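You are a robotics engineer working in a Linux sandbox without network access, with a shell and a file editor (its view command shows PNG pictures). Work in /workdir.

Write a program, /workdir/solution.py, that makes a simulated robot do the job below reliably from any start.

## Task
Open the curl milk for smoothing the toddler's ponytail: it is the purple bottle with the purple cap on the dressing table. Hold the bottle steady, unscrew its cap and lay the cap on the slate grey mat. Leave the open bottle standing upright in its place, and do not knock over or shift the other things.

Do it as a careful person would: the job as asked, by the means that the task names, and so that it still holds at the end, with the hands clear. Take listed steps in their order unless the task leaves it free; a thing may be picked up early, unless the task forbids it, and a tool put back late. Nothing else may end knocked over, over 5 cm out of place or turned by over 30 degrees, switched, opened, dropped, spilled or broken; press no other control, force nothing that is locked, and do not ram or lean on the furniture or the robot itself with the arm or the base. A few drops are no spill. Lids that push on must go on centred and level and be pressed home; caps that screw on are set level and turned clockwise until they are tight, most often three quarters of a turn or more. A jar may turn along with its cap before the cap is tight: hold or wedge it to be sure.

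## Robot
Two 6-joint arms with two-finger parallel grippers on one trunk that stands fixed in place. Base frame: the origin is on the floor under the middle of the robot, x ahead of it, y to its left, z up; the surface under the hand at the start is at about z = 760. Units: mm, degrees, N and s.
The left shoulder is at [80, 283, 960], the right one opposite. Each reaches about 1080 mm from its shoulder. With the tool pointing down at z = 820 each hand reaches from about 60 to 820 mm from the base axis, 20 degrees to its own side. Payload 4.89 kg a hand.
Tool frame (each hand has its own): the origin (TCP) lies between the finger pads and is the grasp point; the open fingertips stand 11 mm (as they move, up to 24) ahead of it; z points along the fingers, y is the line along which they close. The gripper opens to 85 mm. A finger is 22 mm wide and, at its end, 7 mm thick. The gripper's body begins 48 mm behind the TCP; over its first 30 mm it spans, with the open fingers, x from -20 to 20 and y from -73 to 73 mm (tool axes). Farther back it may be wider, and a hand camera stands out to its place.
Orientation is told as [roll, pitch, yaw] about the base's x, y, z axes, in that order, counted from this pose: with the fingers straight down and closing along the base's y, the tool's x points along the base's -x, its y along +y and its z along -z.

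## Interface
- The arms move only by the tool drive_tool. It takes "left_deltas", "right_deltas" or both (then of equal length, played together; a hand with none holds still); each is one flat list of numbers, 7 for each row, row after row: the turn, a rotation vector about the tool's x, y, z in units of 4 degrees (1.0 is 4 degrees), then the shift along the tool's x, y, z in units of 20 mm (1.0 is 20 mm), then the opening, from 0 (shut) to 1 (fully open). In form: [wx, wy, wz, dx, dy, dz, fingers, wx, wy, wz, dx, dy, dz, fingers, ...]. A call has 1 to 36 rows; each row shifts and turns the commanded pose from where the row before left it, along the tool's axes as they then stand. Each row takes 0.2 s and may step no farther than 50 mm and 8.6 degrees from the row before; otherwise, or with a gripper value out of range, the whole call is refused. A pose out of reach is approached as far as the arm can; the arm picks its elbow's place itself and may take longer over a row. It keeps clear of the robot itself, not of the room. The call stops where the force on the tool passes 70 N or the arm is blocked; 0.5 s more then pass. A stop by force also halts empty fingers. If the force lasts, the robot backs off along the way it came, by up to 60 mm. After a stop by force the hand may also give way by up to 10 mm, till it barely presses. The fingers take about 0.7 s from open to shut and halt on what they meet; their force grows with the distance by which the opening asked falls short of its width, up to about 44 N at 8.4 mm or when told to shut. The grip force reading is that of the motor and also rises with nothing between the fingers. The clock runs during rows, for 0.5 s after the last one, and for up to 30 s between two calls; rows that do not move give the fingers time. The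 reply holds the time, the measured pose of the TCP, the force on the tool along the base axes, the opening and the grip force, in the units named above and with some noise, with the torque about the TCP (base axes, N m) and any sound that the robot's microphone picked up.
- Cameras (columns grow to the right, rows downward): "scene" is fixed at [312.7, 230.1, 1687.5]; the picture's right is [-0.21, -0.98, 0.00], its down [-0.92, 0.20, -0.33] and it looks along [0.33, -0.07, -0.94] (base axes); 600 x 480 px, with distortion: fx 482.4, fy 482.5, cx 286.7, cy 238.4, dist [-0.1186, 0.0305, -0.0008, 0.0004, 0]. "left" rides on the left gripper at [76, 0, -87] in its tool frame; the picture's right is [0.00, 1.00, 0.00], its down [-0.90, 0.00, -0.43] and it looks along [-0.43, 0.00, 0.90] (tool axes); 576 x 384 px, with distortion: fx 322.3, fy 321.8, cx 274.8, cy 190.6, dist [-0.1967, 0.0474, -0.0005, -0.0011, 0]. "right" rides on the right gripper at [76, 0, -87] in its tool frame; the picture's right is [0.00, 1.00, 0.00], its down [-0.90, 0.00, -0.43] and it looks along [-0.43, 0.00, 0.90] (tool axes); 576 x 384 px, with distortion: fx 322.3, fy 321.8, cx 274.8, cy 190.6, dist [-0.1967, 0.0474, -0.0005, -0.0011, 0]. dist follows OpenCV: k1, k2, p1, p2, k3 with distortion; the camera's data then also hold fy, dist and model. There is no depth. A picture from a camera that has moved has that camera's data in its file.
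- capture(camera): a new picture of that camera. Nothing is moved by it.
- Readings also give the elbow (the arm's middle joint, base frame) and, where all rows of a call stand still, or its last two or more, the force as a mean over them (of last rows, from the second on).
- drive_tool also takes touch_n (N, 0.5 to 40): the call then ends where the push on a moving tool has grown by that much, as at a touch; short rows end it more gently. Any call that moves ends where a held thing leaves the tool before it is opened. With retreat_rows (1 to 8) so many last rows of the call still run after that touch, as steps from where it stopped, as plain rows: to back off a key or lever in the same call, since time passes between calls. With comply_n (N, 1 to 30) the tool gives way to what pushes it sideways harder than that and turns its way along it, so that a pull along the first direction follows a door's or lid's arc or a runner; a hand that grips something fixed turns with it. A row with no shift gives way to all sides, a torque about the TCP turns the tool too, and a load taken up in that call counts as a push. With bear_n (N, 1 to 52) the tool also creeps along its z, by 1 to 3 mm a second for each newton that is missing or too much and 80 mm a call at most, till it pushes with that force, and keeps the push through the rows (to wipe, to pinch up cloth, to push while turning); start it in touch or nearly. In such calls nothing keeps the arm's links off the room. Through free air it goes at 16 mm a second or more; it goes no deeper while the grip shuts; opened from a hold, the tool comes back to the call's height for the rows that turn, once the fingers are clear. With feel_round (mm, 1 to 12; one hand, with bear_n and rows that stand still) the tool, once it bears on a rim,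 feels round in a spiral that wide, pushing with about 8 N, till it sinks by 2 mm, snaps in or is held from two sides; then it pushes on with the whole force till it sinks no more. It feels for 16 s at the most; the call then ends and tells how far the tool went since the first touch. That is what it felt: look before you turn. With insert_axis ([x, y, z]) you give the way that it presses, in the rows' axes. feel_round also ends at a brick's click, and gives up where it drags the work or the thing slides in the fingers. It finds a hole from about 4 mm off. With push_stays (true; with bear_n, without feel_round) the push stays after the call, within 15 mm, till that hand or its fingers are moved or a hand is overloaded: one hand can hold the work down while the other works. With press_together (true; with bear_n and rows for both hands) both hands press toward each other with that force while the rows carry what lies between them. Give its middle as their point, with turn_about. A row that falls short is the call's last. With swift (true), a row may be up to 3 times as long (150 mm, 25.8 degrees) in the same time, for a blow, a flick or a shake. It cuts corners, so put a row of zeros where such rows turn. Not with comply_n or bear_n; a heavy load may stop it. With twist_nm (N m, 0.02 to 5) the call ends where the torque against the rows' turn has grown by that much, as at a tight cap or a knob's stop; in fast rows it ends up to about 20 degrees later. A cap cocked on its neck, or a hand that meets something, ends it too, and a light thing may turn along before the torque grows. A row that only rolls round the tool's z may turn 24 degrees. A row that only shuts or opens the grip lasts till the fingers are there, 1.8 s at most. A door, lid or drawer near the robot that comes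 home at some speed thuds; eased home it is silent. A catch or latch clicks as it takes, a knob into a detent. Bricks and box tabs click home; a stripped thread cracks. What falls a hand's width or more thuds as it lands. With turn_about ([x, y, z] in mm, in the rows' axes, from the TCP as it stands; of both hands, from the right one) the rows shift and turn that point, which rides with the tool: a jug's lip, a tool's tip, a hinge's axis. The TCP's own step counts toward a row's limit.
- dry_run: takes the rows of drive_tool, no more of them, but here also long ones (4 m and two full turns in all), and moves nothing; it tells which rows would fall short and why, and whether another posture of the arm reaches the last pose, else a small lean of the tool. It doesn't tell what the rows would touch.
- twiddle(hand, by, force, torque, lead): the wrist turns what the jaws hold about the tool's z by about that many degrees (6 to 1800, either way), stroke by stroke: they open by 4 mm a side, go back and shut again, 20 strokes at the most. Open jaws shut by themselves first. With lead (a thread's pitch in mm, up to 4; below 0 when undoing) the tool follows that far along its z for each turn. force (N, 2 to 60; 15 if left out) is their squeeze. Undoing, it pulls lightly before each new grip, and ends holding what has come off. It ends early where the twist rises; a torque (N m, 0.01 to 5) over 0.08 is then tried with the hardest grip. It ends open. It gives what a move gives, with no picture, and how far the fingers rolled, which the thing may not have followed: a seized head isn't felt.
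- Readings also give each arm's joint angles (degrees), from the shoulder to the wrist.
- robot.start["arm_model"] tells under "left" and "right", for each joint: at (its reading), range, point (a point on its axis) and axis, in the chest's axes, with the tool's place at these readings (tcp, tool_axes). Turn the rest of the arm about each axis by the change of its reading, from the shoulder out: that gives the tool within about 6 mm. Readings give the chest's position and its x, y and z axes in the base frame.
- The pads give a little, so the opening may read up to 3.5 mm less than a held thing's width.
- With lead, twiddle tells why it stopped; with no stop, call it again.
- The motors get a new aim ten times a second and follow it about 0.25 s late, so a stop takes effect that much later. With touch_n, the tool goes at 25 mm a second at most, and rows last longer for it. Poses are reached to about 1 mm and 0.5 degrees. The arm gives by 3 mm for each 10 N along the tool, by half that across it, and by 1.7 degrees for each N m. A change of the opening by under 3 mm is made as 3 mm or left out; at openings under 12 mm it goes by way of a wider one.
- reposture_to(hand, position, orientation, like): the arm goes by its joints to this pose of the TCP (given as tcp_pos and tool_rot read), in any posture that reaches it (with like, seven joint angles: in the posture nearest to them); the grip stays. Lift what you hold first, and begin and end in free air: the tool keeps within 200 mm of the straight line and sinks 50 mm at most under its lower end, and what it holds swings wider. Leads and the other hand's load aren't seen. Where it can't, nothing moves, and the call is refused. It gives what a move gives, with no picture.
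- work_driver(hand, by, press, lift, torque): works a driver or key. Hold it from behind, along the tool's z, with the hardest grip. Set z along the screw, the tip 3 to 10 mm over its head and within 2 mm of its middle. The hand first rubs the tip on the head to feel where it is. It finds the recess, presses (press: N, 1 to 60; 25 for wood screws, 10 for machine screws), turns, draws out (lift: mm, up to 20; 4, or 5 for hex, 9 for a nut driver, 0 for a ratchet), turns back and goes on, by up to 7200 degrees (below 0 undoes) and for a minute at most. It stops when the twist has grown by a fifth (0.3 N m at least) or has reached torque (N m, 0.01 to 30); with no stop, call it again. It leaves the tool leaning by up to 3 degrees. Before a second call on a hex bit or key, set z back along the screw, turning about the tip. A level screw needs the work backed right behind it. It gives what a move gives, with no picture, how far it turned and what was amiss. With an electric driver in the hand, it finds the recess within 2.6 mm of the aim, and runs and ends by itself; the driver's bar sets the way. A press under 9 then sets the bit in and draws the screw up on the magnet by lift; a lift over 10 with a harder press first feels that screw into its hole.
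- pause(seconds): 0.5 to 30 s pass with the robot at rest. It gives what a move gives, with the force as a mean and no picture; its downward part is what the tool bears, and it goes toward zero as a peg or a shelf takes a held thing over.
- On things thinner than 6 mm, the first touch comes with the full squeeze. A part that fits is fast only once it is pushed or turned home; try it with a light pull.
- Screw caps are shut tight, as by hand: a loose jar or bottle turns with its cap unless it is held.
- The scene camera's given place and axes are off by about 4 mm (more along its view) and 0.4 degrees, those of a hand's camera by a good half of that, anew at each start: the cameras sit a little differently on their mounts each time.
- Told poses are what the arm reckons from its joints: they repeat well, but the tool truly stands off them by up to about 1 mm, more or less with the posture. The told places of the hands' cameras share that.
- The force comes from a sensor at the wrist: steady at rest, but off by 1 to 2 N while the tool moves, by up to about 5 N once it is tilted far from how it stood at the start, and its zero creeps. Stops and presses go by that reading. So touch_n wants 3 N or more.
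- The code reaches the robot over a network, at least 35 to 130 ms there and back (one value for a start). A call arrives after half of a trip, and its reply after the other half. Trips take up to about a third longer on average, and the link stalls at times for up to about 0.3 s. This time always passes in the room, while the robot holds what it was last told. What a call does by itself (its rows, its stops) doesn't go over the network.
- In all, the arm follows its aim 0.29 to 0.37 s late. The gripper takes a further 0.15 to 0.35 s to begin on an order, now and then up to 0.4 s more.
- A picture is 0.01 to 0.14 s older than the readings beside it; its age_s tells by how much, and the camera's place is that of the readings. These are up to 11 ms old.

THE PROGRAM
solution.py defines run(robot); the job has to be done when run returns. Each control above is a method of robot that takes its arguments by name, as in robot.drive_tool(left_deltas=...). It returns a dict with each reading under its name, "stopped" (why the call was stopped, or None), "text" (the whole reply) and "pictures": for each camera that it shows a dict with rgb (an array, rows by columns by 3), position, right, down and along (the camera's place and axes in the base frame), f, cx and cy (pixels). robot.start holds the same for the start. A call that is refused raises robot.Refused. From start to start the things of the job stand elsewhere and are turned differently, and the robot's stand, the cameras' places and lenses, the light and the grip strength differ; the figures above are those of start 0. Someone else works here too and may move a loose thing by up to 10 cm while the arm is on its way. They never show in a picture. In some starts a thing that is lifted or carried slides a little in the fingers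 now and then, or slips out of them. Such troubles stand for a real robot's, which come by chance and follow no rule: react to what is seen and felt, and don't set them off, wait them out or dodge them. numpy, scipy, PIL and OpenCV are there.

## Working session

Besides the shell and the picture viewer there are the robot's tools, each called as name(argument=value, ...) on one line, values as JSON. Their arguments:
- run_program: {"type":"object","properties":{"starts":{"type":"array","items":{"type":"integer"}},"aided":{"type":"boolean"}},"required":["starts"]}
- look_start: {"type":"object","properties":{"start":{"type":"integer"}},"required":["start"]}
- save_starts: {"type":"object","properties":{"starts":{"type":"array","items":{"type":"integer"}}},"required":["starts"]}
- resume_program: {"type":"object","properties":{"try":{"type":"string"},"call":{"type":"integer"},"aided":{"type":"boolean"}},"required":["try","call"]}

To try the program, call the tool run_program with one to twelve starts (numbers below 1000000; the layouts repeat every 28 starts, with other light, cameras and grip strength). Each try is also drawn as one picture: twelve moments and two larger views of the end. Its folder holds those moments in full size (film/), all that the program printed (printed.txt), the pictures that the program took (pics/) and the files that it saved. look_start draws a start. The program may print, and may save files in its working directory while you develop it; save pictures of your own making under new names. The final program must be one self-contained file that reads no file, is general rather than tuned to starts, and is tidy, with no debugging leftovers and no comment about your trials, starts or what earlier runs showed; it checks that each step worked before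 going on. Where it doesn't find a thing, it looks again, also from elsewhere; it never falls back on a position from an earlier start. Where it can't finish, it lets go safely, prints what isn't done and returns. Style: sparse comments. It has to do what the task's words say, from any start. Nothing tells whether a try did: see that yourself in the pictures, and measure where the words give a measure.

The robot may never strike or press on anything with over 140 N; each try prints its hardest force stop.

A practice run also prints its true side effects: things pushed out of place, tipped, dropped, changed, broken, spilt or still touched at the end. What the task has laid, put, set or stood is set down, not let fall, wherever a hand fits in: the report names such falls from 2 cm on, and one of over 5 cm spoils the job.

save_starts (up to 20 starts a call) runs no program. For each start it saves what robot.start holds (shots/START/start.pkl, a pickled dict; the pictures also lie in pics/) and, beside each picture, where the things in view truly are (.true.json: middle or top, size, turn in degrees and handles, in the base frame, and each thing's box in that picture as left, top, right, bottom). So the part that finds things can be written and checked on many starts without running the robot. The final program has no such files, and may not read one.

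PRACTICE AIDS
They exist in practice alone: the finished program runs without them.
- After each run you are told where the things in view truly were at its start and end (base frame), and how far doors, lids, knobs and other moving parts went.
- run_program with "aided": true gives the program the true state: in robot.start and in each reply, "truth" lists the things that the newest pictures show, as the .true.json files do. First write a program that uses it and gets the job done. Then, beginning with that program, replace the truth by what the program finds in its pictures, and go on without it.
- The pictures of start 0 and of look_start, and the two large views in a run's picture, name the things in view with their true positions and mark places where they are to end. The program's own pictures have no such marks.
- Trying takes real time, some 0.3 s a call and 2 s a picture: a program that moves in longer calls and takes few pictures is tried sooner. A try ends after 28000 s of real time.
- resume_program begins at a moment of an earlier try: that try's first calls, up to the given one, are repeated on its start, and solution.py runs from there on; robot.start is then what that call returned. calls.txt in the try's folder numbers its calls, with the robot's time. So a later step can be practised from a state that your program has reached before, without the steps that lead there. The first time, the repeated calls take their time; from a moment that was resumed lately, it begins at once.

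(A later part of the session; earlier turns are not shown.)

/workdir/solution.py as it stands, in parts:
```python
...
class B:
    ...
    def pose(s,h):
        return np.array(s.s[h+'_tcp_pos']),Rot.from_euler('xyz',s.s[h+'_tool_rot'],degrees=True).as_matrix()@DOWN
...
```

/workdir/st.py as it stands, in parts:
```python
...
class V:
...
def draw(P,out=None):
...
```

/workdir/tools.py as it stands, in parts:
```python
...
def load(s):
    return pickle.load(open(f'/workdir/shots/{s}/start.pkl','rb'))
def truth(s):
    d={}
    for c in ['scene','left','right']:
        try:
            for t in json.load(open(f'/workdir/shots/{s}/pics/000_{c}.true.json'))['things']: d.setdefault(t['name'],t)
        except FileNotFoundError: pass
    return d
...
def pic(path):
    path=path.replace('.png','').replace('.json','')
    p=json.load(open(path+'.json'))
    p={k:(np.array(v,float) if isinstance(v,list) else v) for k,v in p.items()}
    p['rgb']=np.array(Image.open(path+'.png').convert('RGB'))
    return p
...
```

View /workdir/pics/v.png

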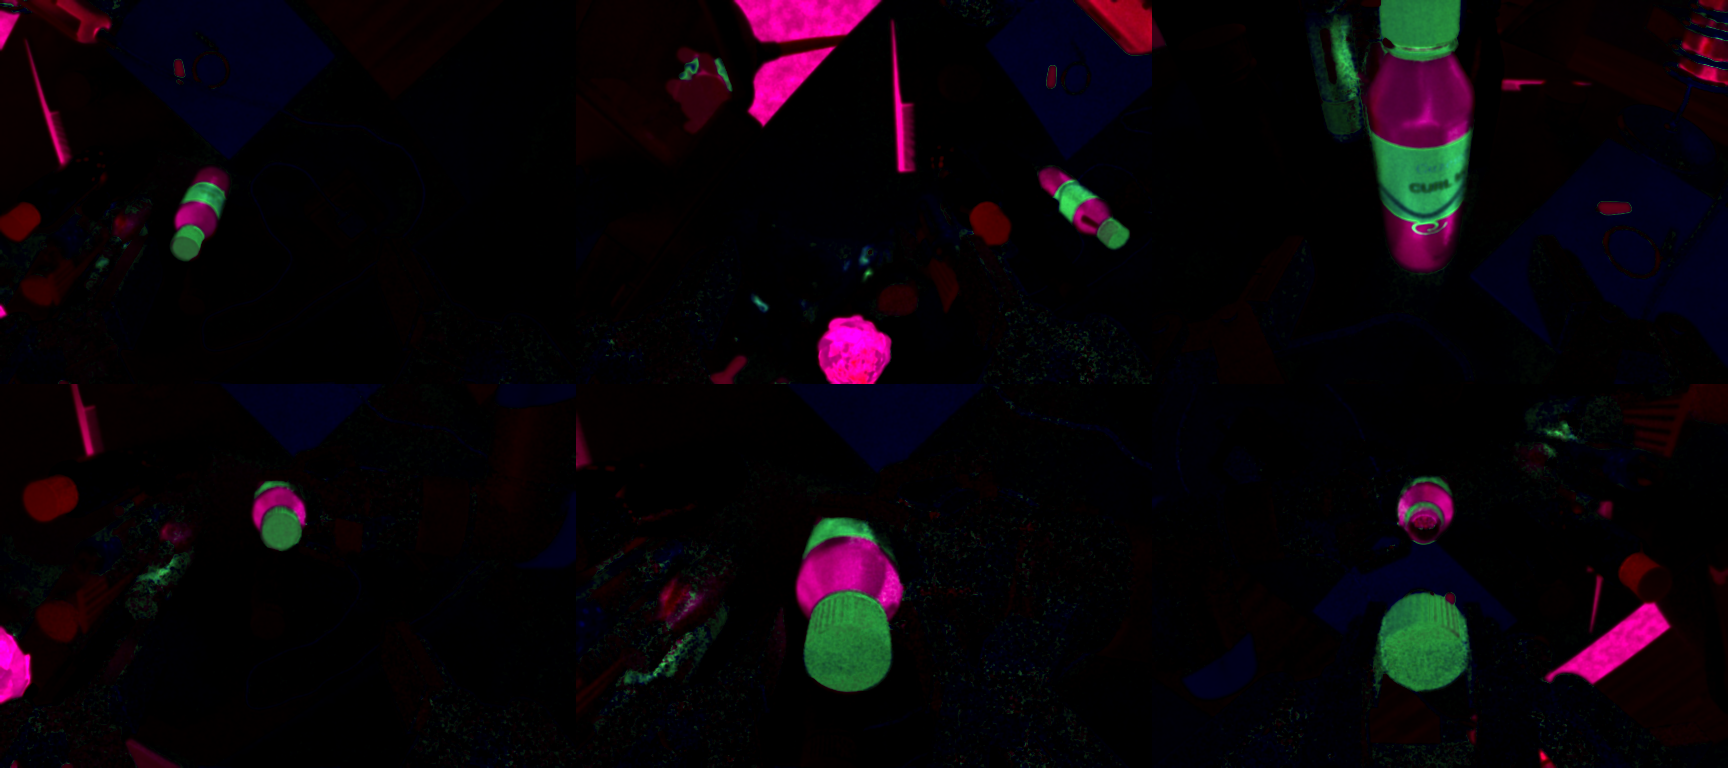

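View /workdir/pics/v2.png

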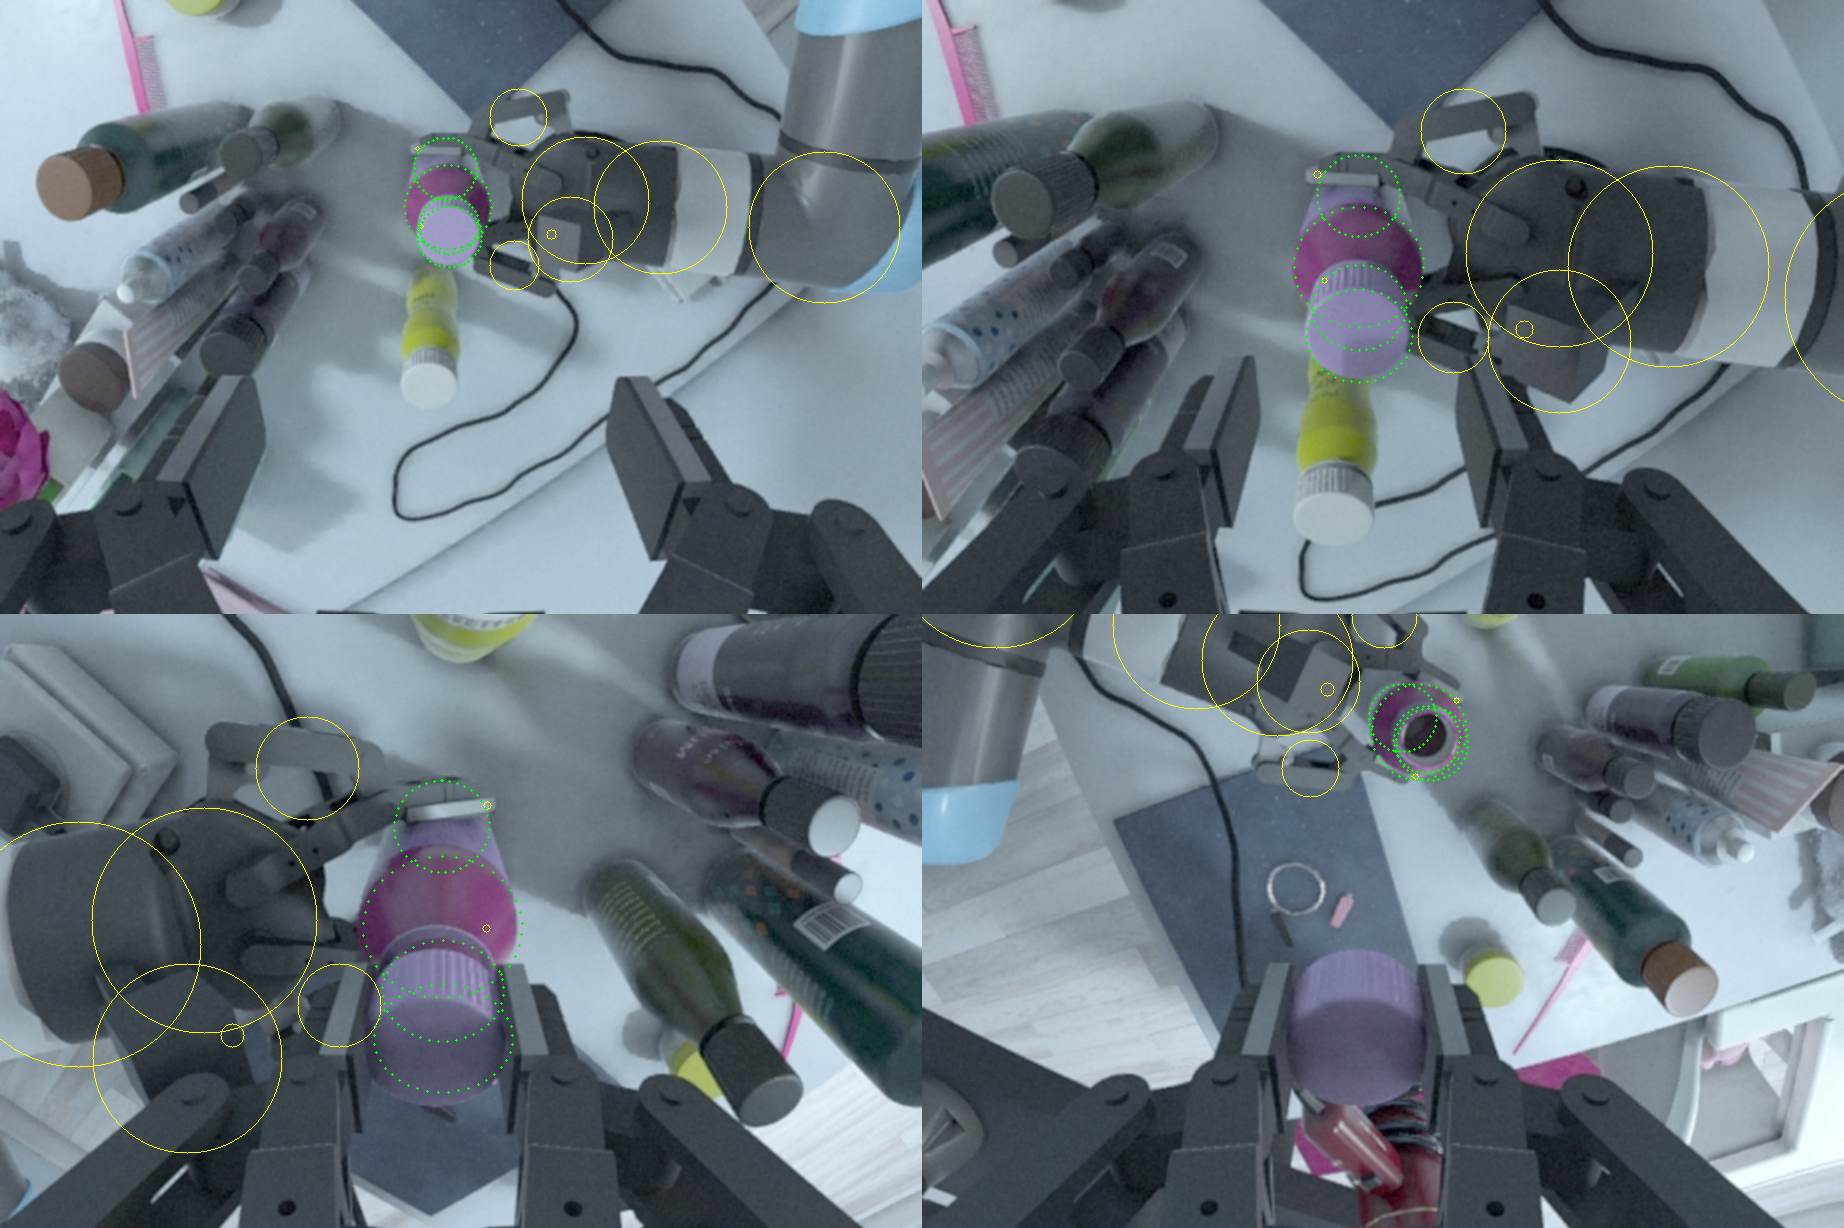

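```bash
cd /workdir; cat > main.py <<'E'
"""Open the purple bottle: one hand holds it, the other unscrews the cap and lays it on the mat."""
from collections import namedtuple
from itertools import product

import cv2
import numpy as np
from scipy import ndimage
from scipy.spatial.distance import cdist
from scipy.spatial.transform import Rotation

TABLE = 760.0
BOTTLE_RADIUS, BOTTLE_HEIGHT = 26.0, 181.0
CAP_RADIUS, CAP_HEIGHT, COLLAR_HEIGHT = 16.0, 20.0, 6.0
MAT_SIZE, MAT_THICKNESS = (240.0, 210.0), 5.0
CAP_TOP = TABLE + BOTTLE_HEIGHT
MAT_TOP = TABLE + MAT_THICKNESS

SURVEY_HEIGHT = TABLE + 390
TRAVEL_HEIGHT = TABLE + 350
OPEN, CAP_OPENING = 85.0, 46.0
STROKE, MAX_STROKES, THREAD_PITCH = 90.0, 16, 3.0
LEANS = (0, 8, -8, 16, -16, 24, -24)

UP = np.array([0.0, 0.0, 1.0])
TOOL_DOWN = np.diag([-1.0, 1.0, -1.0])
RING = np.array([[np.cos(a), np.sin(a)] for a in np.radians(np.arange(0, 360, 10))])

Pose = namedtuple("Pose", "p R")
Plan = namedtuple("Plan", "score gap choice")
NO_PLAN = Plan(-np.inf, -np.inf, None)


class Setback(Exception):
    """A step did not work out."""


# Geometry

def turn(axis, degrees):
    return Rotation.from_euler(axis, degrees, degrees=True).as_matrix()


def at_height(xy, z):
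    xy = np.asarray(xy, float)
    return np.concatenate([xy, np.full(xy.shape[:-1] + (1,), z)], -1)


def shifted(pose, by):
    return Pose(pose.p + by, pose.R)


def ramp(value, zero, one):
    return np.clip((value - zero) / (one - zero), 0, 1)


def floor_grid(cell):
    return np.dstack(np.meshgrid(np.arange(200, 1000, cell), np.arange(-750, 750, cell), indexing="ij"))


def fingertip(opening):
    """How far the fingertips stand ahead of the TCP."""
    return 24 - 13 * (opening / OPEN) ** 2


def line(a, b, step=35.0, long_way=False):
    """Poses after a up to b, one for each row; long_way rolls the wrist the other way round."""
    normal = np.cross(a.R[:, 2], b.R[:, 2])
    sine = np.linalg.norm(normal)
    swing = normal / max(sine, 1e-12) * np.arctan2(sine, a.R[:, 2] @ b.R[:, 2])
    rest = (Rotation.from_rotvec(swing).as_matrix() @ a.R).T @ b.R
    roll = np.arctan2(rest[1, 0], rest[0, 0])
    if long_way:
        roll -= np.copysign(2 * np.pi, roll)
    angle = np.degrees(np.hypot(np.linalg.norm(swing), roll))
    rows = int(np.ceil(max(np.linalg.norm(b.p - a.p) / step, angle / 7, 1)))
    t = np.arange(1, rows + 1)[:, None] / rows
    axes = Rotation.from_rotvec(t * swing).as_matrix() @ a.R @ Rotation.from_rotvec(t * roll * UP).as_matrix()
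    return [Pose(p, R) for p, R in zip(a.p + t * (b.p - a.p), axes)]


def through(stations, step=35.0):
    return [pose for a, b in zip(stations, stations[1:]) for pose in line(a, b, step)]


def hold_stations(xy, heading, pitch, height):
    """The way down beside the bottle and in round its body."""
    R = turn("z", heading + 180) @ turn("y", 90 - pitch) @ TOOL_DOWN
    grip = Pose(at_height(xy, TABLE + height) - 3 * R[:, 2], R)
    before = shifted(grip, -60 * R[:, 2])
    return [shifted(before, 160 * UP), before, grip]


def cap_grip(xy, top, yaw, lean):
    """Pads on the cap's wall, tips short of its lower edge. The tool leans about its closing line."""
    R = turn("z", yaw) @ turn("y", lean) @ TOOL_DOWN
    tips = top - CAP_HEIGHT + 3 + 11 * abs(R[2, 0])
    return Pose(at_height(xy, tips) - fingertip(2 * CAP_RADIUS) * R[:, 2], R)


def stroke(xy, top, yaw, lean, rise=0.0):
    """One anticlockwise stroke about the cap's axis, centred on yaw."""
    return [cap_grip(xy, top + t * rise, yaw + (t - 0.5) * STROKE, lean) for t in np.linspace(0, 1, 16)]


def unscrew_stations(xy, yaw, lean):
    arc = stroke(xy, CAP_TOP, yaw, lean)[::3]
    return [shifted(arc[0], 55 * UP), *arc, shifted(arc[-1], 55 * UP)]


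def lay_stations(xy, yaw, lean, surface=MAT_TOP):
    grip = cap_grip(xy, surface + CAP_HEIGHT, yaw, lean)
    return [Pose(at_height(grip.p[:2], TRAVEL_HEIGHT), grip.R), shifted(grip, 30 * UP), grip]


# Seeing

class View:
    """A hand camera's picture, with colour maps that are NaN where the fingers hide the room."""

    def __init__(self, picture, opening):
        self.rgb = np.asarray(picture["rgb"], np.float32)
        self.eye = np.asarray(picture["position"], float)
        self.axes = np.column_stack([picture["right"], picture["down"], picture["along"]])
        self.lens = np.array([[picture["f"], 0, picture["cx"]], [0, picture["fy"], picture["cy"]], [0, 0, 1]])
        self.dist = np.asarray(picture["dist"], float)

        row, col = np.indices(self.rgb.shape[:2])
        below, aside = (row - picture["cy"]) / picture["fy"], abs(col - picture["cx"]) / picture["f"]
        between = (aside < opening / 290) & (below < 0.55) & (opening > CAP_OPENING - 5)
        self.visible = (below < (0.11 if opening > 80 else 0.02)) | between

        log = np.log(cv2.GaussianBlur(self.rgb, (0, 0), 0.8) + 6)
        green = log[..., 1]
        tint = log[..., [0, 2]] - green[..., None]
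        unclipped = self.rgb.max(2) < 250
        white = unclipped & (green >= np.median(green[unclipped]))
        red, blue = np.moveaxis(tint - np.median(tint[white], 0), 2, 0)
        shade = green - np.median(green[white])
        hidden = np.where(self.visible, 0, np.nan).astype(np.float32)
        self.purple = ramp(np.minimum(red, 0.8 * blue), 0.04, 0.15) + hidden
        self.lilac = self.purple * ramp(blue - 0.85 * red, -0.02, 0.05)
        self.slate = ramp(blue - red, 0.06, 0.2) * ramp(red, 0.08, 0) * ramp(shade, -0.15, -0.45) + hidden

    def project(self, points):
        x, y, z = np.moveaxis((points - self.eye) @ self.axes, -1, 0)
        x, y = x / np.maximum(z, 1), y / np.maximum(z, 1)
        k1, k2, p1, p2, k3 = self.dist
        r2 = x * x + y * y
        gain = 1 + r2 * (k1 + r2 * (k2 + r2 * k3))
        u = x * gain + 2 * p1 * x * y + p2 * (r2 + 2 * x * x)
        v = y * gain + 2 * p2 * x * y + p1 * (r2 + 2 * y * y)
        pixels = np.stack([u, v], -1) * self.lens.diagonal()[:2] + self.lens[:2, 2]
        return np.where(((z > 1) & (r2 < 4))[..., None], pixels, -1e3)

    @staticmethod
    def read(colour, pixels):
        return ndimage.map_coordinates(colour, [pixels[..., 1], pixels[..., 0]], order=1, cval=np.nan)

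    def sample(self, colour, points):
        return self.read(colour, self.project(points))

    def cap_outline(self, xy, top=CAP_TOP, height=CAP_HEIGHT + COLLAR_HEIGHT):
        """Lilac inside less lilac outside, along the outline of a cap at xy."""
        rim = xy + CAP_RADIUS * RING
        pixels = self.project(np.vstack([at_height(rim, top), at_height(rim, top - height)]))
        edge = pixels[np.argmax(RING @ pixels.T, 1)]
        scale = self.lens[0, 0] / np.linalg.norm(at_height(xy, top) - self.eye)
        out = np.multiply.outer([0.7, 2, 3.5], RING) * scale
        return (self.read(self.lilac, edge - out) - self.read(self.lilac, edge + out)).ravel()

    def body_outline(self, xy):
        """Purple inside less purple outside, along both flanks of an upright bottle at xy."""
        dx, dy = self.eye[:2] - xy
        spread = np.arccos(min(1, BOTTLE_RADIUS / max(np.hypot(dx, dy), 1)))
        angle, out, z = np.meshgrid(np.arctan2(dy, dx) + np.array([-spread, spread]), [0.7, 2, 3.5],
                                    TABLE + np.arange(15, 120, 10))

        def flank(radius):
            points = np.stack([xy[0] + radius * np.cos(angle), xy[1] + radius * np.sin(angle), z], -1)
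            return self.sample(self.purple, points).ravel()

        return flank(BOTTLE_RADIUS - out) - flank(BOTTLE_RADIUS + out)

    def bottle_outline(self, xy):
        return np.concatenate([self.cap_outline(xy), self.body_outline(xy)])


def support(values, doubt):
    """Mean of the values that were seen, drawn toward zero where these are few."""
    return np.nansum(values, 0) / (np.isfinite(values).sum(0) + doubt)


def fit_outline(views, outline, xy):
    """The place near xy where the outline fits best, and its contrast there."""
    def contrast(place):
        return support(np.concatenate([outline(view, place) for view in views]), 10)

    for step in (3, 1, 0.3):
        xy = max((xy + step * np.array(d) for d in product(range(-3, 4), repeat=2)), key=contrast)
    return xy, contrast(xy)


def find_bottle(views):
    grid = floor_grid(5).reshape(-1, 2)
    votes = np.array([view.sample(view.lilac, at_height(grid, CAP_TOP - 8))
                      * view.sample(view.purple, at_height(grid, TABLE + 115))
                      * view.sample(view.purple, at_height(grid, TABLE + 50)) for view in views])
    best = np.argmax(support(votes, 3))
    witnesses = [view for view, vote in zip(views, votes[:, best]) if vote > 0.5]
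    if len(witnesses) >= 2:
        xy, contrast = fit_outline(witnesses, View.bottle_outline, grid[best])
        if contrast > 0.3:
            return xy
    raise Setback("the purple bottle with its cap was not found")


def find_mat(views):
    """The mat's corners, and the spots on it with room for the cap and the fingers."""
    cell = 3
    grid = floor_grid(cell)
    seen = np.array([view.sample(view.slate, at_height(grid, MAT_TOP)) for view in views])
    slate = np.ma.median(np.ma.masked_invalid(seen), 0).filled(0).astype(np.float32)
    half = np.array(MAT_SIZE) / 2
    offsets = cell * np.dstack(np.mgrid[-62:63, -62:63])
    fits = []
    for yaw in range(0, 180, 3):
        axes = turn("z", yaw)[:2, :2]
        beyond = (abs(offsets @ axes) - half).max(2)
        inside, border = (beyond < 0) & (beyond > -30), (beyond >= 0) & (beyond < 15)
        match = cv2.filter2D(slate, -1, inside / inside.sum() - border / border.sum(),
                             borderType=cv2.BORDER_CONSTANT)
        fits.append((match.max(), grid.reshape(-1, 2)[match.argmax()], axes))
    contrast, centre, axes = max(fits, key=lambda fit: fit[0])
    if contrast < 0.35:
        raise Setback("the slate grey mat was not found")
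    mat = (abs((grid - centre) @ axes) < half).all(2)
    bare = mat & (ndimage.median_filter(slate, 3) > 0.5 * np.median(slate[mat]))
    room = cell * ndimage.distance_transform_edt(bare)[::5, ::5]
    return grid[::5, ::5][room >= max(30, min(42, room.max() - 5))]


class Stereo:
    """Heights of the edges in a view, from sweeping a level plane through its neighbours."""

    SIZE = (450, 300)
    LENS = np.array([[200.0, 0, 218], [0, 200, 150], [0, 0, 1]])

    def __init__(self, view):
        self.eye = view.eye
        self.matrix = self.LENS @ view.axes.T
        maps = cv2.initUndistortRectifyMap(view.lens, view.dist, None, self.LENS, self.SIZE, cv2.CV_32FC1)
        image = np.sqrt(cv2.GaussianBlur(view.rgb, (0, 0), 0.9) + 4)
        image = cv2.remap(image, *maps, cv2.INTER_LINEAR, borderMode=cv2.BORDER_REPLICATE)
        visible = cv2.erode(cv2.remap(view.visible.astype(np.uint8), *maps, cv2.INTER_NEAREST), np.ones((5, 5))) > 0
        detail = (image - cv2.GaussianBlur(image, (0, 0), 2)) * visible[..., None]
        energy = cv2.blur((detail ** 2).sum(2), (5, 5))
        grain = max(np.percentile(energy[visible], 15), 1e-4)
        self.detail = detail / np.sqrt(energy + 4 * grain)[..., None]
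        self.sure = visible & (energy > 6 * grain)
        self.weight = 1 / np.sqrt(self.overlap(self.detail) + 0.05)
        self.height = np.zeros(visible.shape)

    def overlap(self, detail):
        return cv2.blur(cv2.transform(detail * self.detail, np.ones((1, 3))), (7, 7))

    def plane(self, z):
        return self.matrix @ np.column_stack([[1, 0, 0], [0, 1, 0], z * UP - self.eye])

    def sweep(self, neighbours):
        best = np.zeros(self.height.shape, np.float32)
        flags = cv2.INTER_LINEAR | cv2.WARP_INVERSE_MAP
        for z in self.eye[2] - 1 / np.linspace(1 / self.eye[2], 1 / 160, 125):
            score = np.zeros_like(best)
            for other in neighbours:
                warp = other.plane(z) @ np.linalg.inv(self.plane(z))
                match = self.overlap(cv2.warpPerspective(other.detail, warp, self.SIZE, flags=flags))
                match *= self.weight * cv2.warpPerspective(other.weight, warp, self.SIZE, flags=flags)
                score += np.maximum(match - 0.5, 0)
            self.height[score > best] = z
            best = np.maximum(best, score)
        self.sure &= best > 0.45

    def points(self):
        row, col = np.nonzero(self.sure & (self.height > TABLE - 15))
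        rays = np.column_stack([col, row, np.ones_like(row)]) @ np.linalg.inv(self.matrix).T
        return self.eye + rays * ((self.height[row, col] - self.eye[2]) / rays[:, 2])[:, None]

    def confirms(self, points):
        u, v, w = self.matrix @ (points - self.eye).T
        w = np.maximum(w, 1)
        height = ndimage.map_coordinates(self.height * self.sure, [v / w, u / w], order=0)
        return abs(height - points[:, 2]) < 7


def point_cloud(views):
    frames = [Stereo(view) for view in views]
    for frame in frames:
        frame.sweep(sorted(frames, key=lambda other: np.linalg.norm(other.eye - frame.eye))[1:6])
    points = np.vstack([frame.points() for frame in frames])
    return points[sum(frame.confirms(points) for frame in frames) >= 3]


class Room:
    """Distance to whatever stands up from the table. What lies beyond the ground seen counts as a wall."""

    CELL = 5

    def __init__(self, points, shoulders, without, radius):
        grid = floor_grid(self.CELL)
        self.origin = at_height(grid[0, 0], TABLE)
        cells = np.round((points - self.origin) / self.CELL).astype(int)
        inside = ((cells[:, :2] >= 0) & (cells[:, :2] < grid.shape[:2])).all(1)
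        standing = (points[:, 2] > TABLE + 18) & (np.linalg.norm(points[:, :2] - without, axis=1) > radius)
        count = np.zeros(grid.shape[:2] + (95,), np.float32)
        np.add.at(count, tuple(cells[inside & standing].T), 1)
        solid = (count > 0) & (27 * ndimage.uniform_filter(count, 3) > 12)
        solid = np.logical_or.accumulate(solid[..., ::-1], 2)[..., ::-1]

        known = np.vstack([points[:, :2]] + [shoulder[:2] + 480 * RING for shoulder in shoulders])
        hull = cv2.convexHull(np.round((known - self.origin[:2]) / self.CELL).astype(np.int32)[:, ::-1].copy())
        solid[cv2.fillConvexPoly(np.zeros(grid.shape[:2], np.uint8), hull, 1) == 0] = True
        self.field = self.CELL * ndimage.distance_transform_edt(~solid).astype(np.float32)

    def distance(self, points):
        cells = np.moveaxis((points - self.origin) / self.CELL, -1, 0)
        return ndimage.map_coordinates(self.field, cells, order=1, mode="nearest")


# Planning

def hand_balls(opening):
    """Balls (x, y, z, radius) in the tool's frame that cover the gripper and its camera."""
    half, tip = opening / 2, fingertip(opening)
    quarter = [(6, half + 3.5, tip - back, 6) for back in (6, 17, 29)]
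    quarter += [(7, half + 13, tip - 47, 14), (7, 50 + half / 5, tip - 64, 15), (7, 50 + half / 5, -75, 15)]
    balls = [(i * x, j * y, z, r) for x, y, z, r in quarter for i, j in product((-1, 1), repeat=2)]
    balls += [(0, y, -70, 22) for y in (-28, 0, 28)] + [(81, 0, -98, 21), (55, 0, -108, 14)]
    return np.array(balls, float)


def bottle_balls(xy):
    return np.array([[*xy, z, BOTTLE_RADIUS] for z in np.arange(TABLE + 20, CAP_TOP - 10, 20)])


class Arm:
    """Closed-form model of an arm in the posture that it starts in."""

    def __init__(self, model, chest):
        joints = np.array(model["point"]) + chest
        axis = np.array(model["axis"][1])
        self.base = joints[0]
        self.offset = (joints - self.base) @ axis
        flat = joints - np.outer(self.offset, axis)
        self.upper, self.fore = np.linalg.norm(flat[3] - flat[1]), np.linalg.norm(flat[4] - flat[3])
        to_tcp = np.array(model["tcp"]) + chest - joints[5]
        self.hand = to_tcp @ model["tool_axes"][2]
        self.wrist = np.sqrt(to_tcp @ to_tcp - self.hand ** 2)

    def balls(self, poses, opening):
        """Balls that cover the arm at each pose of a path; None if its joints cannot follow that path."""
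        p, R = np.array([pose.p for pose in poses]), np.array([pose.R for pose in poses])
        x, y, z = np.moveaxis(R, 2, 0)
        wrist3 = p - self.hand * z
        dx, dy, _ = (wrist3 - self.base).T
        if np.hypot(dx, dy).min() < 2 * abs(self.offset[5]):
            return None
        pan = np.arctan2(dy, dx) - np.arcsin(self.offset[5] / np.hypot(dx, dy))
        side = np.column_stack([-np.sin(pan), np.cos(pan), np.zeros_like(pan)])
        link = np.cross(z, side)
        bend = np.linalg.norm(link, axis=1, keepdims=True)
        link /= np.maximum(bend, 1e-9)
        roll = np.degrees(np.arctan2((y * link).sum(1), -(x * link).sum(1)))
        wrist2 = wrist3 - self.wrist * link
        chord = wrist2 - self.offset[5] * side - self.base
        span = np.linalg.norm(chord, axis=1, keepdims=True)
        if (span.max() > self.upper + self.fore - 12 or span.min() < 220 or bend.min() < 0.24
                or abs(roll).max() > 168 or (abs(np.diff(roll)) > 90).any()):
            return None
        along = (span ** 2 + self.upper ** 2 - self.fore ** 2) / (2 * span)
        elbow = self.base + (along * chord + np.sqrt(self.upper ** 2 - along ** 2) * np.cross(chord, side)) / span
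        wrist1 = self.base + chord + self.offset[4] * side
        outward = -np.sign(self.offset[5]) * side
        links = [(self.base + self.offset[1] * side, elbow + self.offset[1] * side, 55, 8),
                 (elbow + self.offset[1] * side, elbow, 58, 4),
                 (elbow + self.offset[3] * side, wrist1, 40, 14),
                 (wrist1 + 20 * outward, wrist2, 42, 6),
                 (wrist2 - 20 * link, wrist3, 42, 5),
                 (wrist3 - 20 * z, p - 105 * z, 42, 7)]
        hand = hand_balls(opening)
        centres = [np.linspace(a, b, n, axis=1) for a, b, _, n in links]
        centres.append(p[:, None] + hand[:, :3] @ R.transpose(0, 2, 1))
        radii = np.concatenate([np.full(n, r) for _, _, r, n in links] + [hand[:, 3]])
        return np.dstack([np.concatenate(centres, 1), np.tile(radii, (len(p), 1))])

    def aloft(self, pose):
        """The pose at travel height, drawn toward the shoulder as far as the reach demands."""
        high = Pose(at_height(pose.p[:2], max(pose.p[2], TRAVEL_HEIGHT)), pose.R)
        inward = at_height(self.base[:2] - pose.p[:2], 0)
        for share in np.arange(0, 0.3, 0.02):
            if self.balls([shifted(high, share * inward)], OPEN) is not None:
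                return shifted(high, share * inward)
        return high

    def rate(self, poses, opening, room, others):
        """A soft minimum of the gaps that the arm's parts keep along a path, and the narrowest gap."""
        balls = self.balls(poses, opening)
        if balls is None:
            return -np.inf, -np.inf
        centres, radii = balls[..., :3], balls[0, :, 3]
        gaps = (cdist(centres.reshape(-1, 3), others[:, :3]) - others[:, 3]).min(1).reshape(len(poses), -1)
        if room:
            gaps = np.minimum(gaps, room.distance(centres))
        # Only the pads, the smallest balls, may come down to the table.
        gaps = np.minimum(gaps, np.where(radii > radii.min(), centres[..., 2] - TABLE - 8, np.inf)).min(0) - radii
        return -8 * np.log(np.exp(-gaps / 8).sum() + np.exp(-5)), gaps.min()

    def choose(self, choices, stations, opening, room, others):
        """The best of (cost, choice) pairs, going by the room left along stations(*choice)."""
        best = NO_PLAN
        for cost, choice in sorted(choices, key=lambda pair: pair[0]):
            way = stations(*choice)
            if self.rate(way, opening, room, others)[0] - cost > best.score:
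                score, gap = self.rate(through([self.aloft(way[0])] + way, 15), opening, room, others)
                if gap > 0 and score - cost > best.score:
                    best = Plan(score - cost, gap, choice)
        return best

    def rest(self):
        return Pose(at_height(self.base[:2] * [1, 0.85] + [320, 0], SURVEY_HEIGHT), TOOL_DOWN)


def plan_hold(arm, bottle, room, others):
    choices = [(0.25 * (pitch - 15) + 0.25 * (height - 50), (bottle, heading, pitch, height))
               for heading, pitch, height in product(range(0, 360, 6), (15, 20, 25, 30), (45, 55, 65))]
    return arm.choose(choices, hold_stations, OPEN, room, others)


def plan_unscrew(arm, bottle, lean, room, others):
    choices = [(0.1 * abs(lean), (bottle, yaw, lean)) for yaw in range(0, 360, 10)]
    return arm.choose(choices, unscrew_stations, CAP_OPENING, room, others)


def plan_lay(arm, spots, lean, room, others):
    """Where and how to lay the cap, preferring the near part of the mat."""
    away = np.linalg.norm(spots, axis=1)
    choices = [(0.3 * extra, (spot, yaw, lean))
               for spot, extra in zip(spots, away - away.min()) for yaw in range(0, 360, 15)]
    return arm.choose(choices, lay_stations, CAP_OPENING, room, others)
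E
cat > t1.py <<'E'
from main import *
import main, time, glob, pickle
from tools import pic, grid as G
from st import draw
np.set_printoptions(suppress=True,precision=1,linewidth=200)
t=time.time(); V={}
for h in ('left','right'):
    fs=[f for f in sorted(glob.glob(f'runs/004_start0/pics/*{h}.png')) if 3<int(f.split('/')[-1][:3])<60]
    V[h]=[View(pic(f),85) for f in fs]
A=V['left']+V['right']; print(time.time()-t)
b=find_bottle(A); print(b,find_bottle(V['left']),find_bottle(V['right']),time.time()-t)
s=find_mat(A); print(s.tolist(),time.time()-t)
for k,w in [('065_left',85),('070_left',85),('072_left',49),('075_right',85),('078_right',51),('080_right',51),('086_right',31)]:
    v=View(pic('runs/004_start0/pics/'+k),w)
    print(k,[fit_outline([v],o,b) for o in (View.cap_outline,View.body_outline,View.bottle_outline)])
P=np.vstack([point_cloud(V[h]) for h in V]); print(len(P),time.time()-t)
pickle.dump((P,s),open('cl.pkl','wb'))
im=draw(P)
for x,y in s: cv2.circle(im,(int(700-y),int(1100-x)),2,(255,255,255),-1)
g=floor_grid(1.5)
seen = np.array([view.sample(view.slate, at_height(g, MAT_TOP)) for view in A])
sl = np.ma.median(np.ma.masked_invalid(seen), 0).filled(0)
G([im,(sl[::-1,::-1]*255).astype(np.uint8)],1,'pics/v.png')
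E
python3 t1.py
```

```text
0.806499719619751
[703.7 114.3] [703.  114.3] [705.7 117.3] 1.9228856563568115
[[425, 120], [425, 135], [440, 105], [440, 120], [440, 135], [440, 150], [455, 150], [455, 165], [470, 165], [470, 180], [485, 180], [485, 195], [500, 195], [500, 210], [515, 195], [515, 210], [515, 225], [530, 195], [530, 210], [545, 195]] 2.61348032951355
065_left [(array([709.7, 118.3]), np.float64(0.6325113265240778)), (array([708.7, 108.9]), np.float64(0.6222948777048212)), (array([709., 116.]), np.float64(0.6032822976900837))]
070_left [(array([709.7, 117.3]), np.float64(0.6958457683694774)), (array([704. , 102.3]), np.float64(0.27362517306679174)), (array([709.7, 117.3]), np.float64(0.41670476862814576))]
072_left [(array([710.4, 116.3]), np.float64(0.6621560721561827)), (array([702.7, 122.7]), np.float64(0.06434707343578339)), (array([710.4, 116.3]), np.float64(0.5486436026436942))]
075_right [(array([707.4, 117. ]), np.float64(0.7563192076602224)), (array([711., 114.]), np.float64(0.5348608117354544)), (array([707. , 116.3]), np.float64(0.6382035794465438))]
078_right [(array([705.4, 116.6]), np.float64(0.735680402335474)), (array([711. , 114.3]), np.float64(0.4898211328606856)), (array([707.3, 116.3]), np.float64(0.6425838470458984))]
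080_right [(array([707.3, 116.6]), np.float64(0.6365448131895902)), (array([716.6, 112.3]), np.float64(0.5048435612728721)), (array([707.1, 116.3]), np.float64(0.5641248886194606))]
086_right [(array([710.1, 119.3]), np.float64(0.35809468414823886)), (array([709.6, 117.9]), np.float64(0.5507580606560958)), (array([710.3, 118.6]), np.float64(0.43421952620796533))]
455761 29.494457006454468
```

View /workdir/pics/v.png

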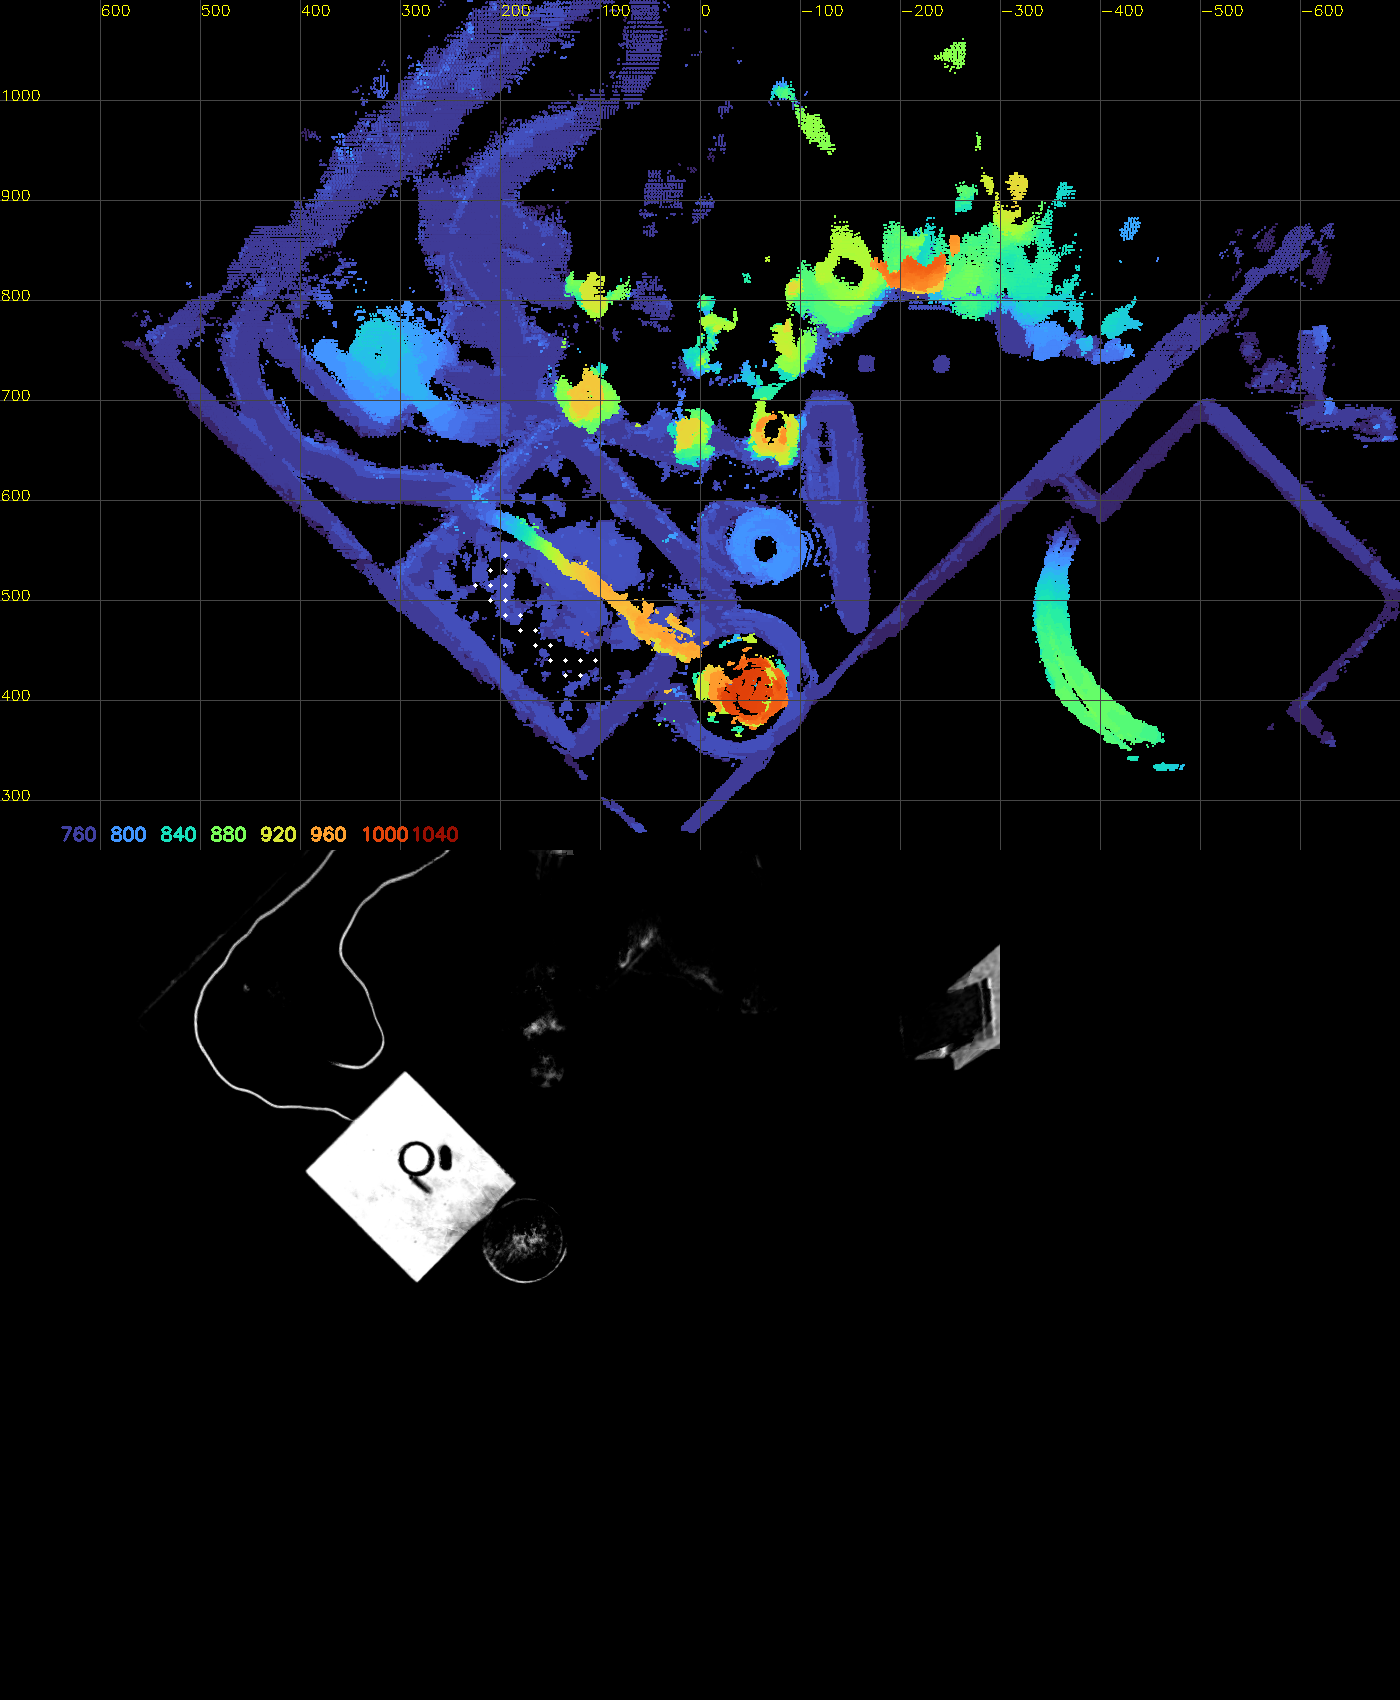

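```bash
cd /workdir; cat > t2.py <<'E'
from main import *
import time, pickle, sys
from tools import load, truth
np.set_printoptions(suppress=True,precision=1,linewidth=200)
P,S=pickle.load(open('cl.pkl','rb'))
P=P[np.linalg.norm(P[:,:2]-[705,115],axis=1)>45]
d=load(0); arms={h:Arm(d['arm_model'][h],np.array(d['chest position'])) for h in ('left','right')}
print(vars(arms['left']))
def f(p): return 'none' if p.choice is None else f'{p.score:.0f}/{p.gap:.0f} {p.choice[1:]}'
for s in map(int,sys.argv[1:]):
    T=truth(s); off=np.array(T['slate grey heat mat']['top'])-[474,106,765]; b=np.array(T['purple curl milk bottle']['centre'][:2])
    t=time.time(); room=Room(P+off,[a.base for a in arms.values()],b,42)
    print(s,b,off,round(time.time()-t,1))
    for h,o in (('left','right'),('right','left')):
        H,O=arms[h],arms[o]
        hold=plan_hold(H,b,room,O.balls([O.rest()],85)[0])
        print('  ',h,f(hold),round(time.time()-t,1))
        if hold.choice is None: continue
        hb=H.balls(hold_stations(*hold.choice)[-1:],52)[0]
        for lean in LEANS+(32,-32):
            u=plan_unscrew(O,b,lean,room,hb); l=plan_lay(O,S+off[:2],lean,room,np.vstack([hb,bottle_balls(b)]))
            print('       ',lean,f(u),f(l),l.choice and l.choice[0]-off[:2],round(time.time()-t,1))
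E
python3 t2.py 0 7 5 17 21
```

```text
{'base': array([ 60. , 419.9, 959.9]), 'offset': array([   0. , -138. , -138. ,   -7. ,   -7. , -134. , -133.9]), 'upper': np.float64(425.0164343302654), 'fore': np.float64(391.93966353245077), 'hand': np.float64(242.03784000000005), 'wrist': np.float64(99.98431881117358)}
0 [707. 117.] [0. 0. 0.] 0.6
   left 8/26 (282, 30, 55) 0.9
        0 -14/0 (100, 0) -5/23 (330, 0) [455. 165.] 1.3
        8 -12/1 (280, 8) 2/17 (75, 8) [425. 135.] 1.5
        -8 -12/1 (100, -8) 4/23 (270, -8) [425. 135.] 1.8
        16 none 2/15 (90, 16) [425. 120.] 2.0
        -16 none 3/15 (270, -16) [425. 120.] 2.2
        24 none -1/14 (60, 24) [425. 135.] 2.4
        -24 none -5/7 (255, -24) [425. 120.] 2.6
        32 none -4/1 (165, 32) [425. 135.] 2.8
        -32 none -4/1 (345, -32) [425. 135.] 3.0
   right none 3.5
7 [745. 162.] [35. 35.  0.] 0.6
   left 9/31 (288, 30, 65) 0.9
        0 none -7/20 (345, 0) [455. 165.] 1.2
        8 none 2/17 (75, 8) [425. 135.] 1.4
        -8 none 4/21 (270, -8) [425. 135.] 1.5
        16 none 3/19 (75, 16) [425. 135.] 1.7
        -16 none 3/17 (270, -16) [425. 120.] 1.9
        24 none -11/4 (90, 24) [440. 105.] 2.1
        -24 none -9/4 (270, -24) [440. 105.] 2.4
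        32 none -5/6 (210, 32) [425. 120.] 2.6
        -32 none -5/6 (30, -32) [425. 120.] 2.8
   right none 3.3
5 [ 576. -194.] [0. 0. 0.] 0.7
   left none 1.4
   right 28/56 (132, 30, 65) 1.7
        0 -17/0 (310, 0) 16/34 (315, 0) [425. 135.] 2.0
        8 none 5/12 (90, 8) [425. 135.] 2.3
        -8 -14/1 (310, -8) 21/35 (315, -8) [425. 135.] 2.6
        16 none 14/24 (180, 16) [425. 135.] 2.9
        -16 -12/3 (310, -16) 22/34 (315, -16) [425. 120.] 3.2
        24 none 18/32 (180, 24) [425. 135.] 3.5
        -24 -10/4 (310, -24) 21/32 (315, -24) [425. 120.] 3.7
        32 none 18/30 (120, 32) [425. 120.] 4.0
        -32 -9/6 (310, -32) 19/30 (300, -32) [425. 120.] 4.2
17 [ 763. -131.] [35. 36.  0.] 0.6
   left none 1.1
   right -12/3 (66, 30, 55) 1.4
        0 none 16/35 (315, 0) [425. 135.] 1.6
        8 none 6/13 (90, 8) [425. 135.] 1.9
        -8 none 21/35 (315, -8) [425. 135.] 2.1
        16 none 14/24 (180, 16) [425. 135.] 2.3
        -16 none 22/34 (315, -16) [425. 120.] 2.5
        24 none 18/32 (150, 24) [425. 135.] 2.8
        -24 none 21/32 (315, -24) [425. 120.] 3.0
        32 none 18/30 (135, 32) [425. 120.] 3.2
        -32 none 19/30 (315, -32) [425. 120.] 3.5
21 [ 699. -239.] [70.  0.  0.] 0.6
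   left none 1.2
   right 27/56 (102, 30, 65) 1.4
        0 none 16/34 (315, 0) [425. 135.] 1.7
        8 none 5/12 (90, 8) [425. 135.] 1.9
        -8 none 21/35 (315, -8) [425. 135.] 2.1
        16 none 14/24 (180, 16) [425. 135.] 2.3
        -16 none 22/34 (315, -16) [425. 120.] 2.6
        24 none 19/32 (150, 24) [425. 135.] 2.9
        -24 none 21/32 (315, -24) [425. 120.] 3.1
        32 none 18/30 (135, 32) [425. 120.] 3.3
        -32 none 19/30 (315, -32) [425. 120.] 3.6
```

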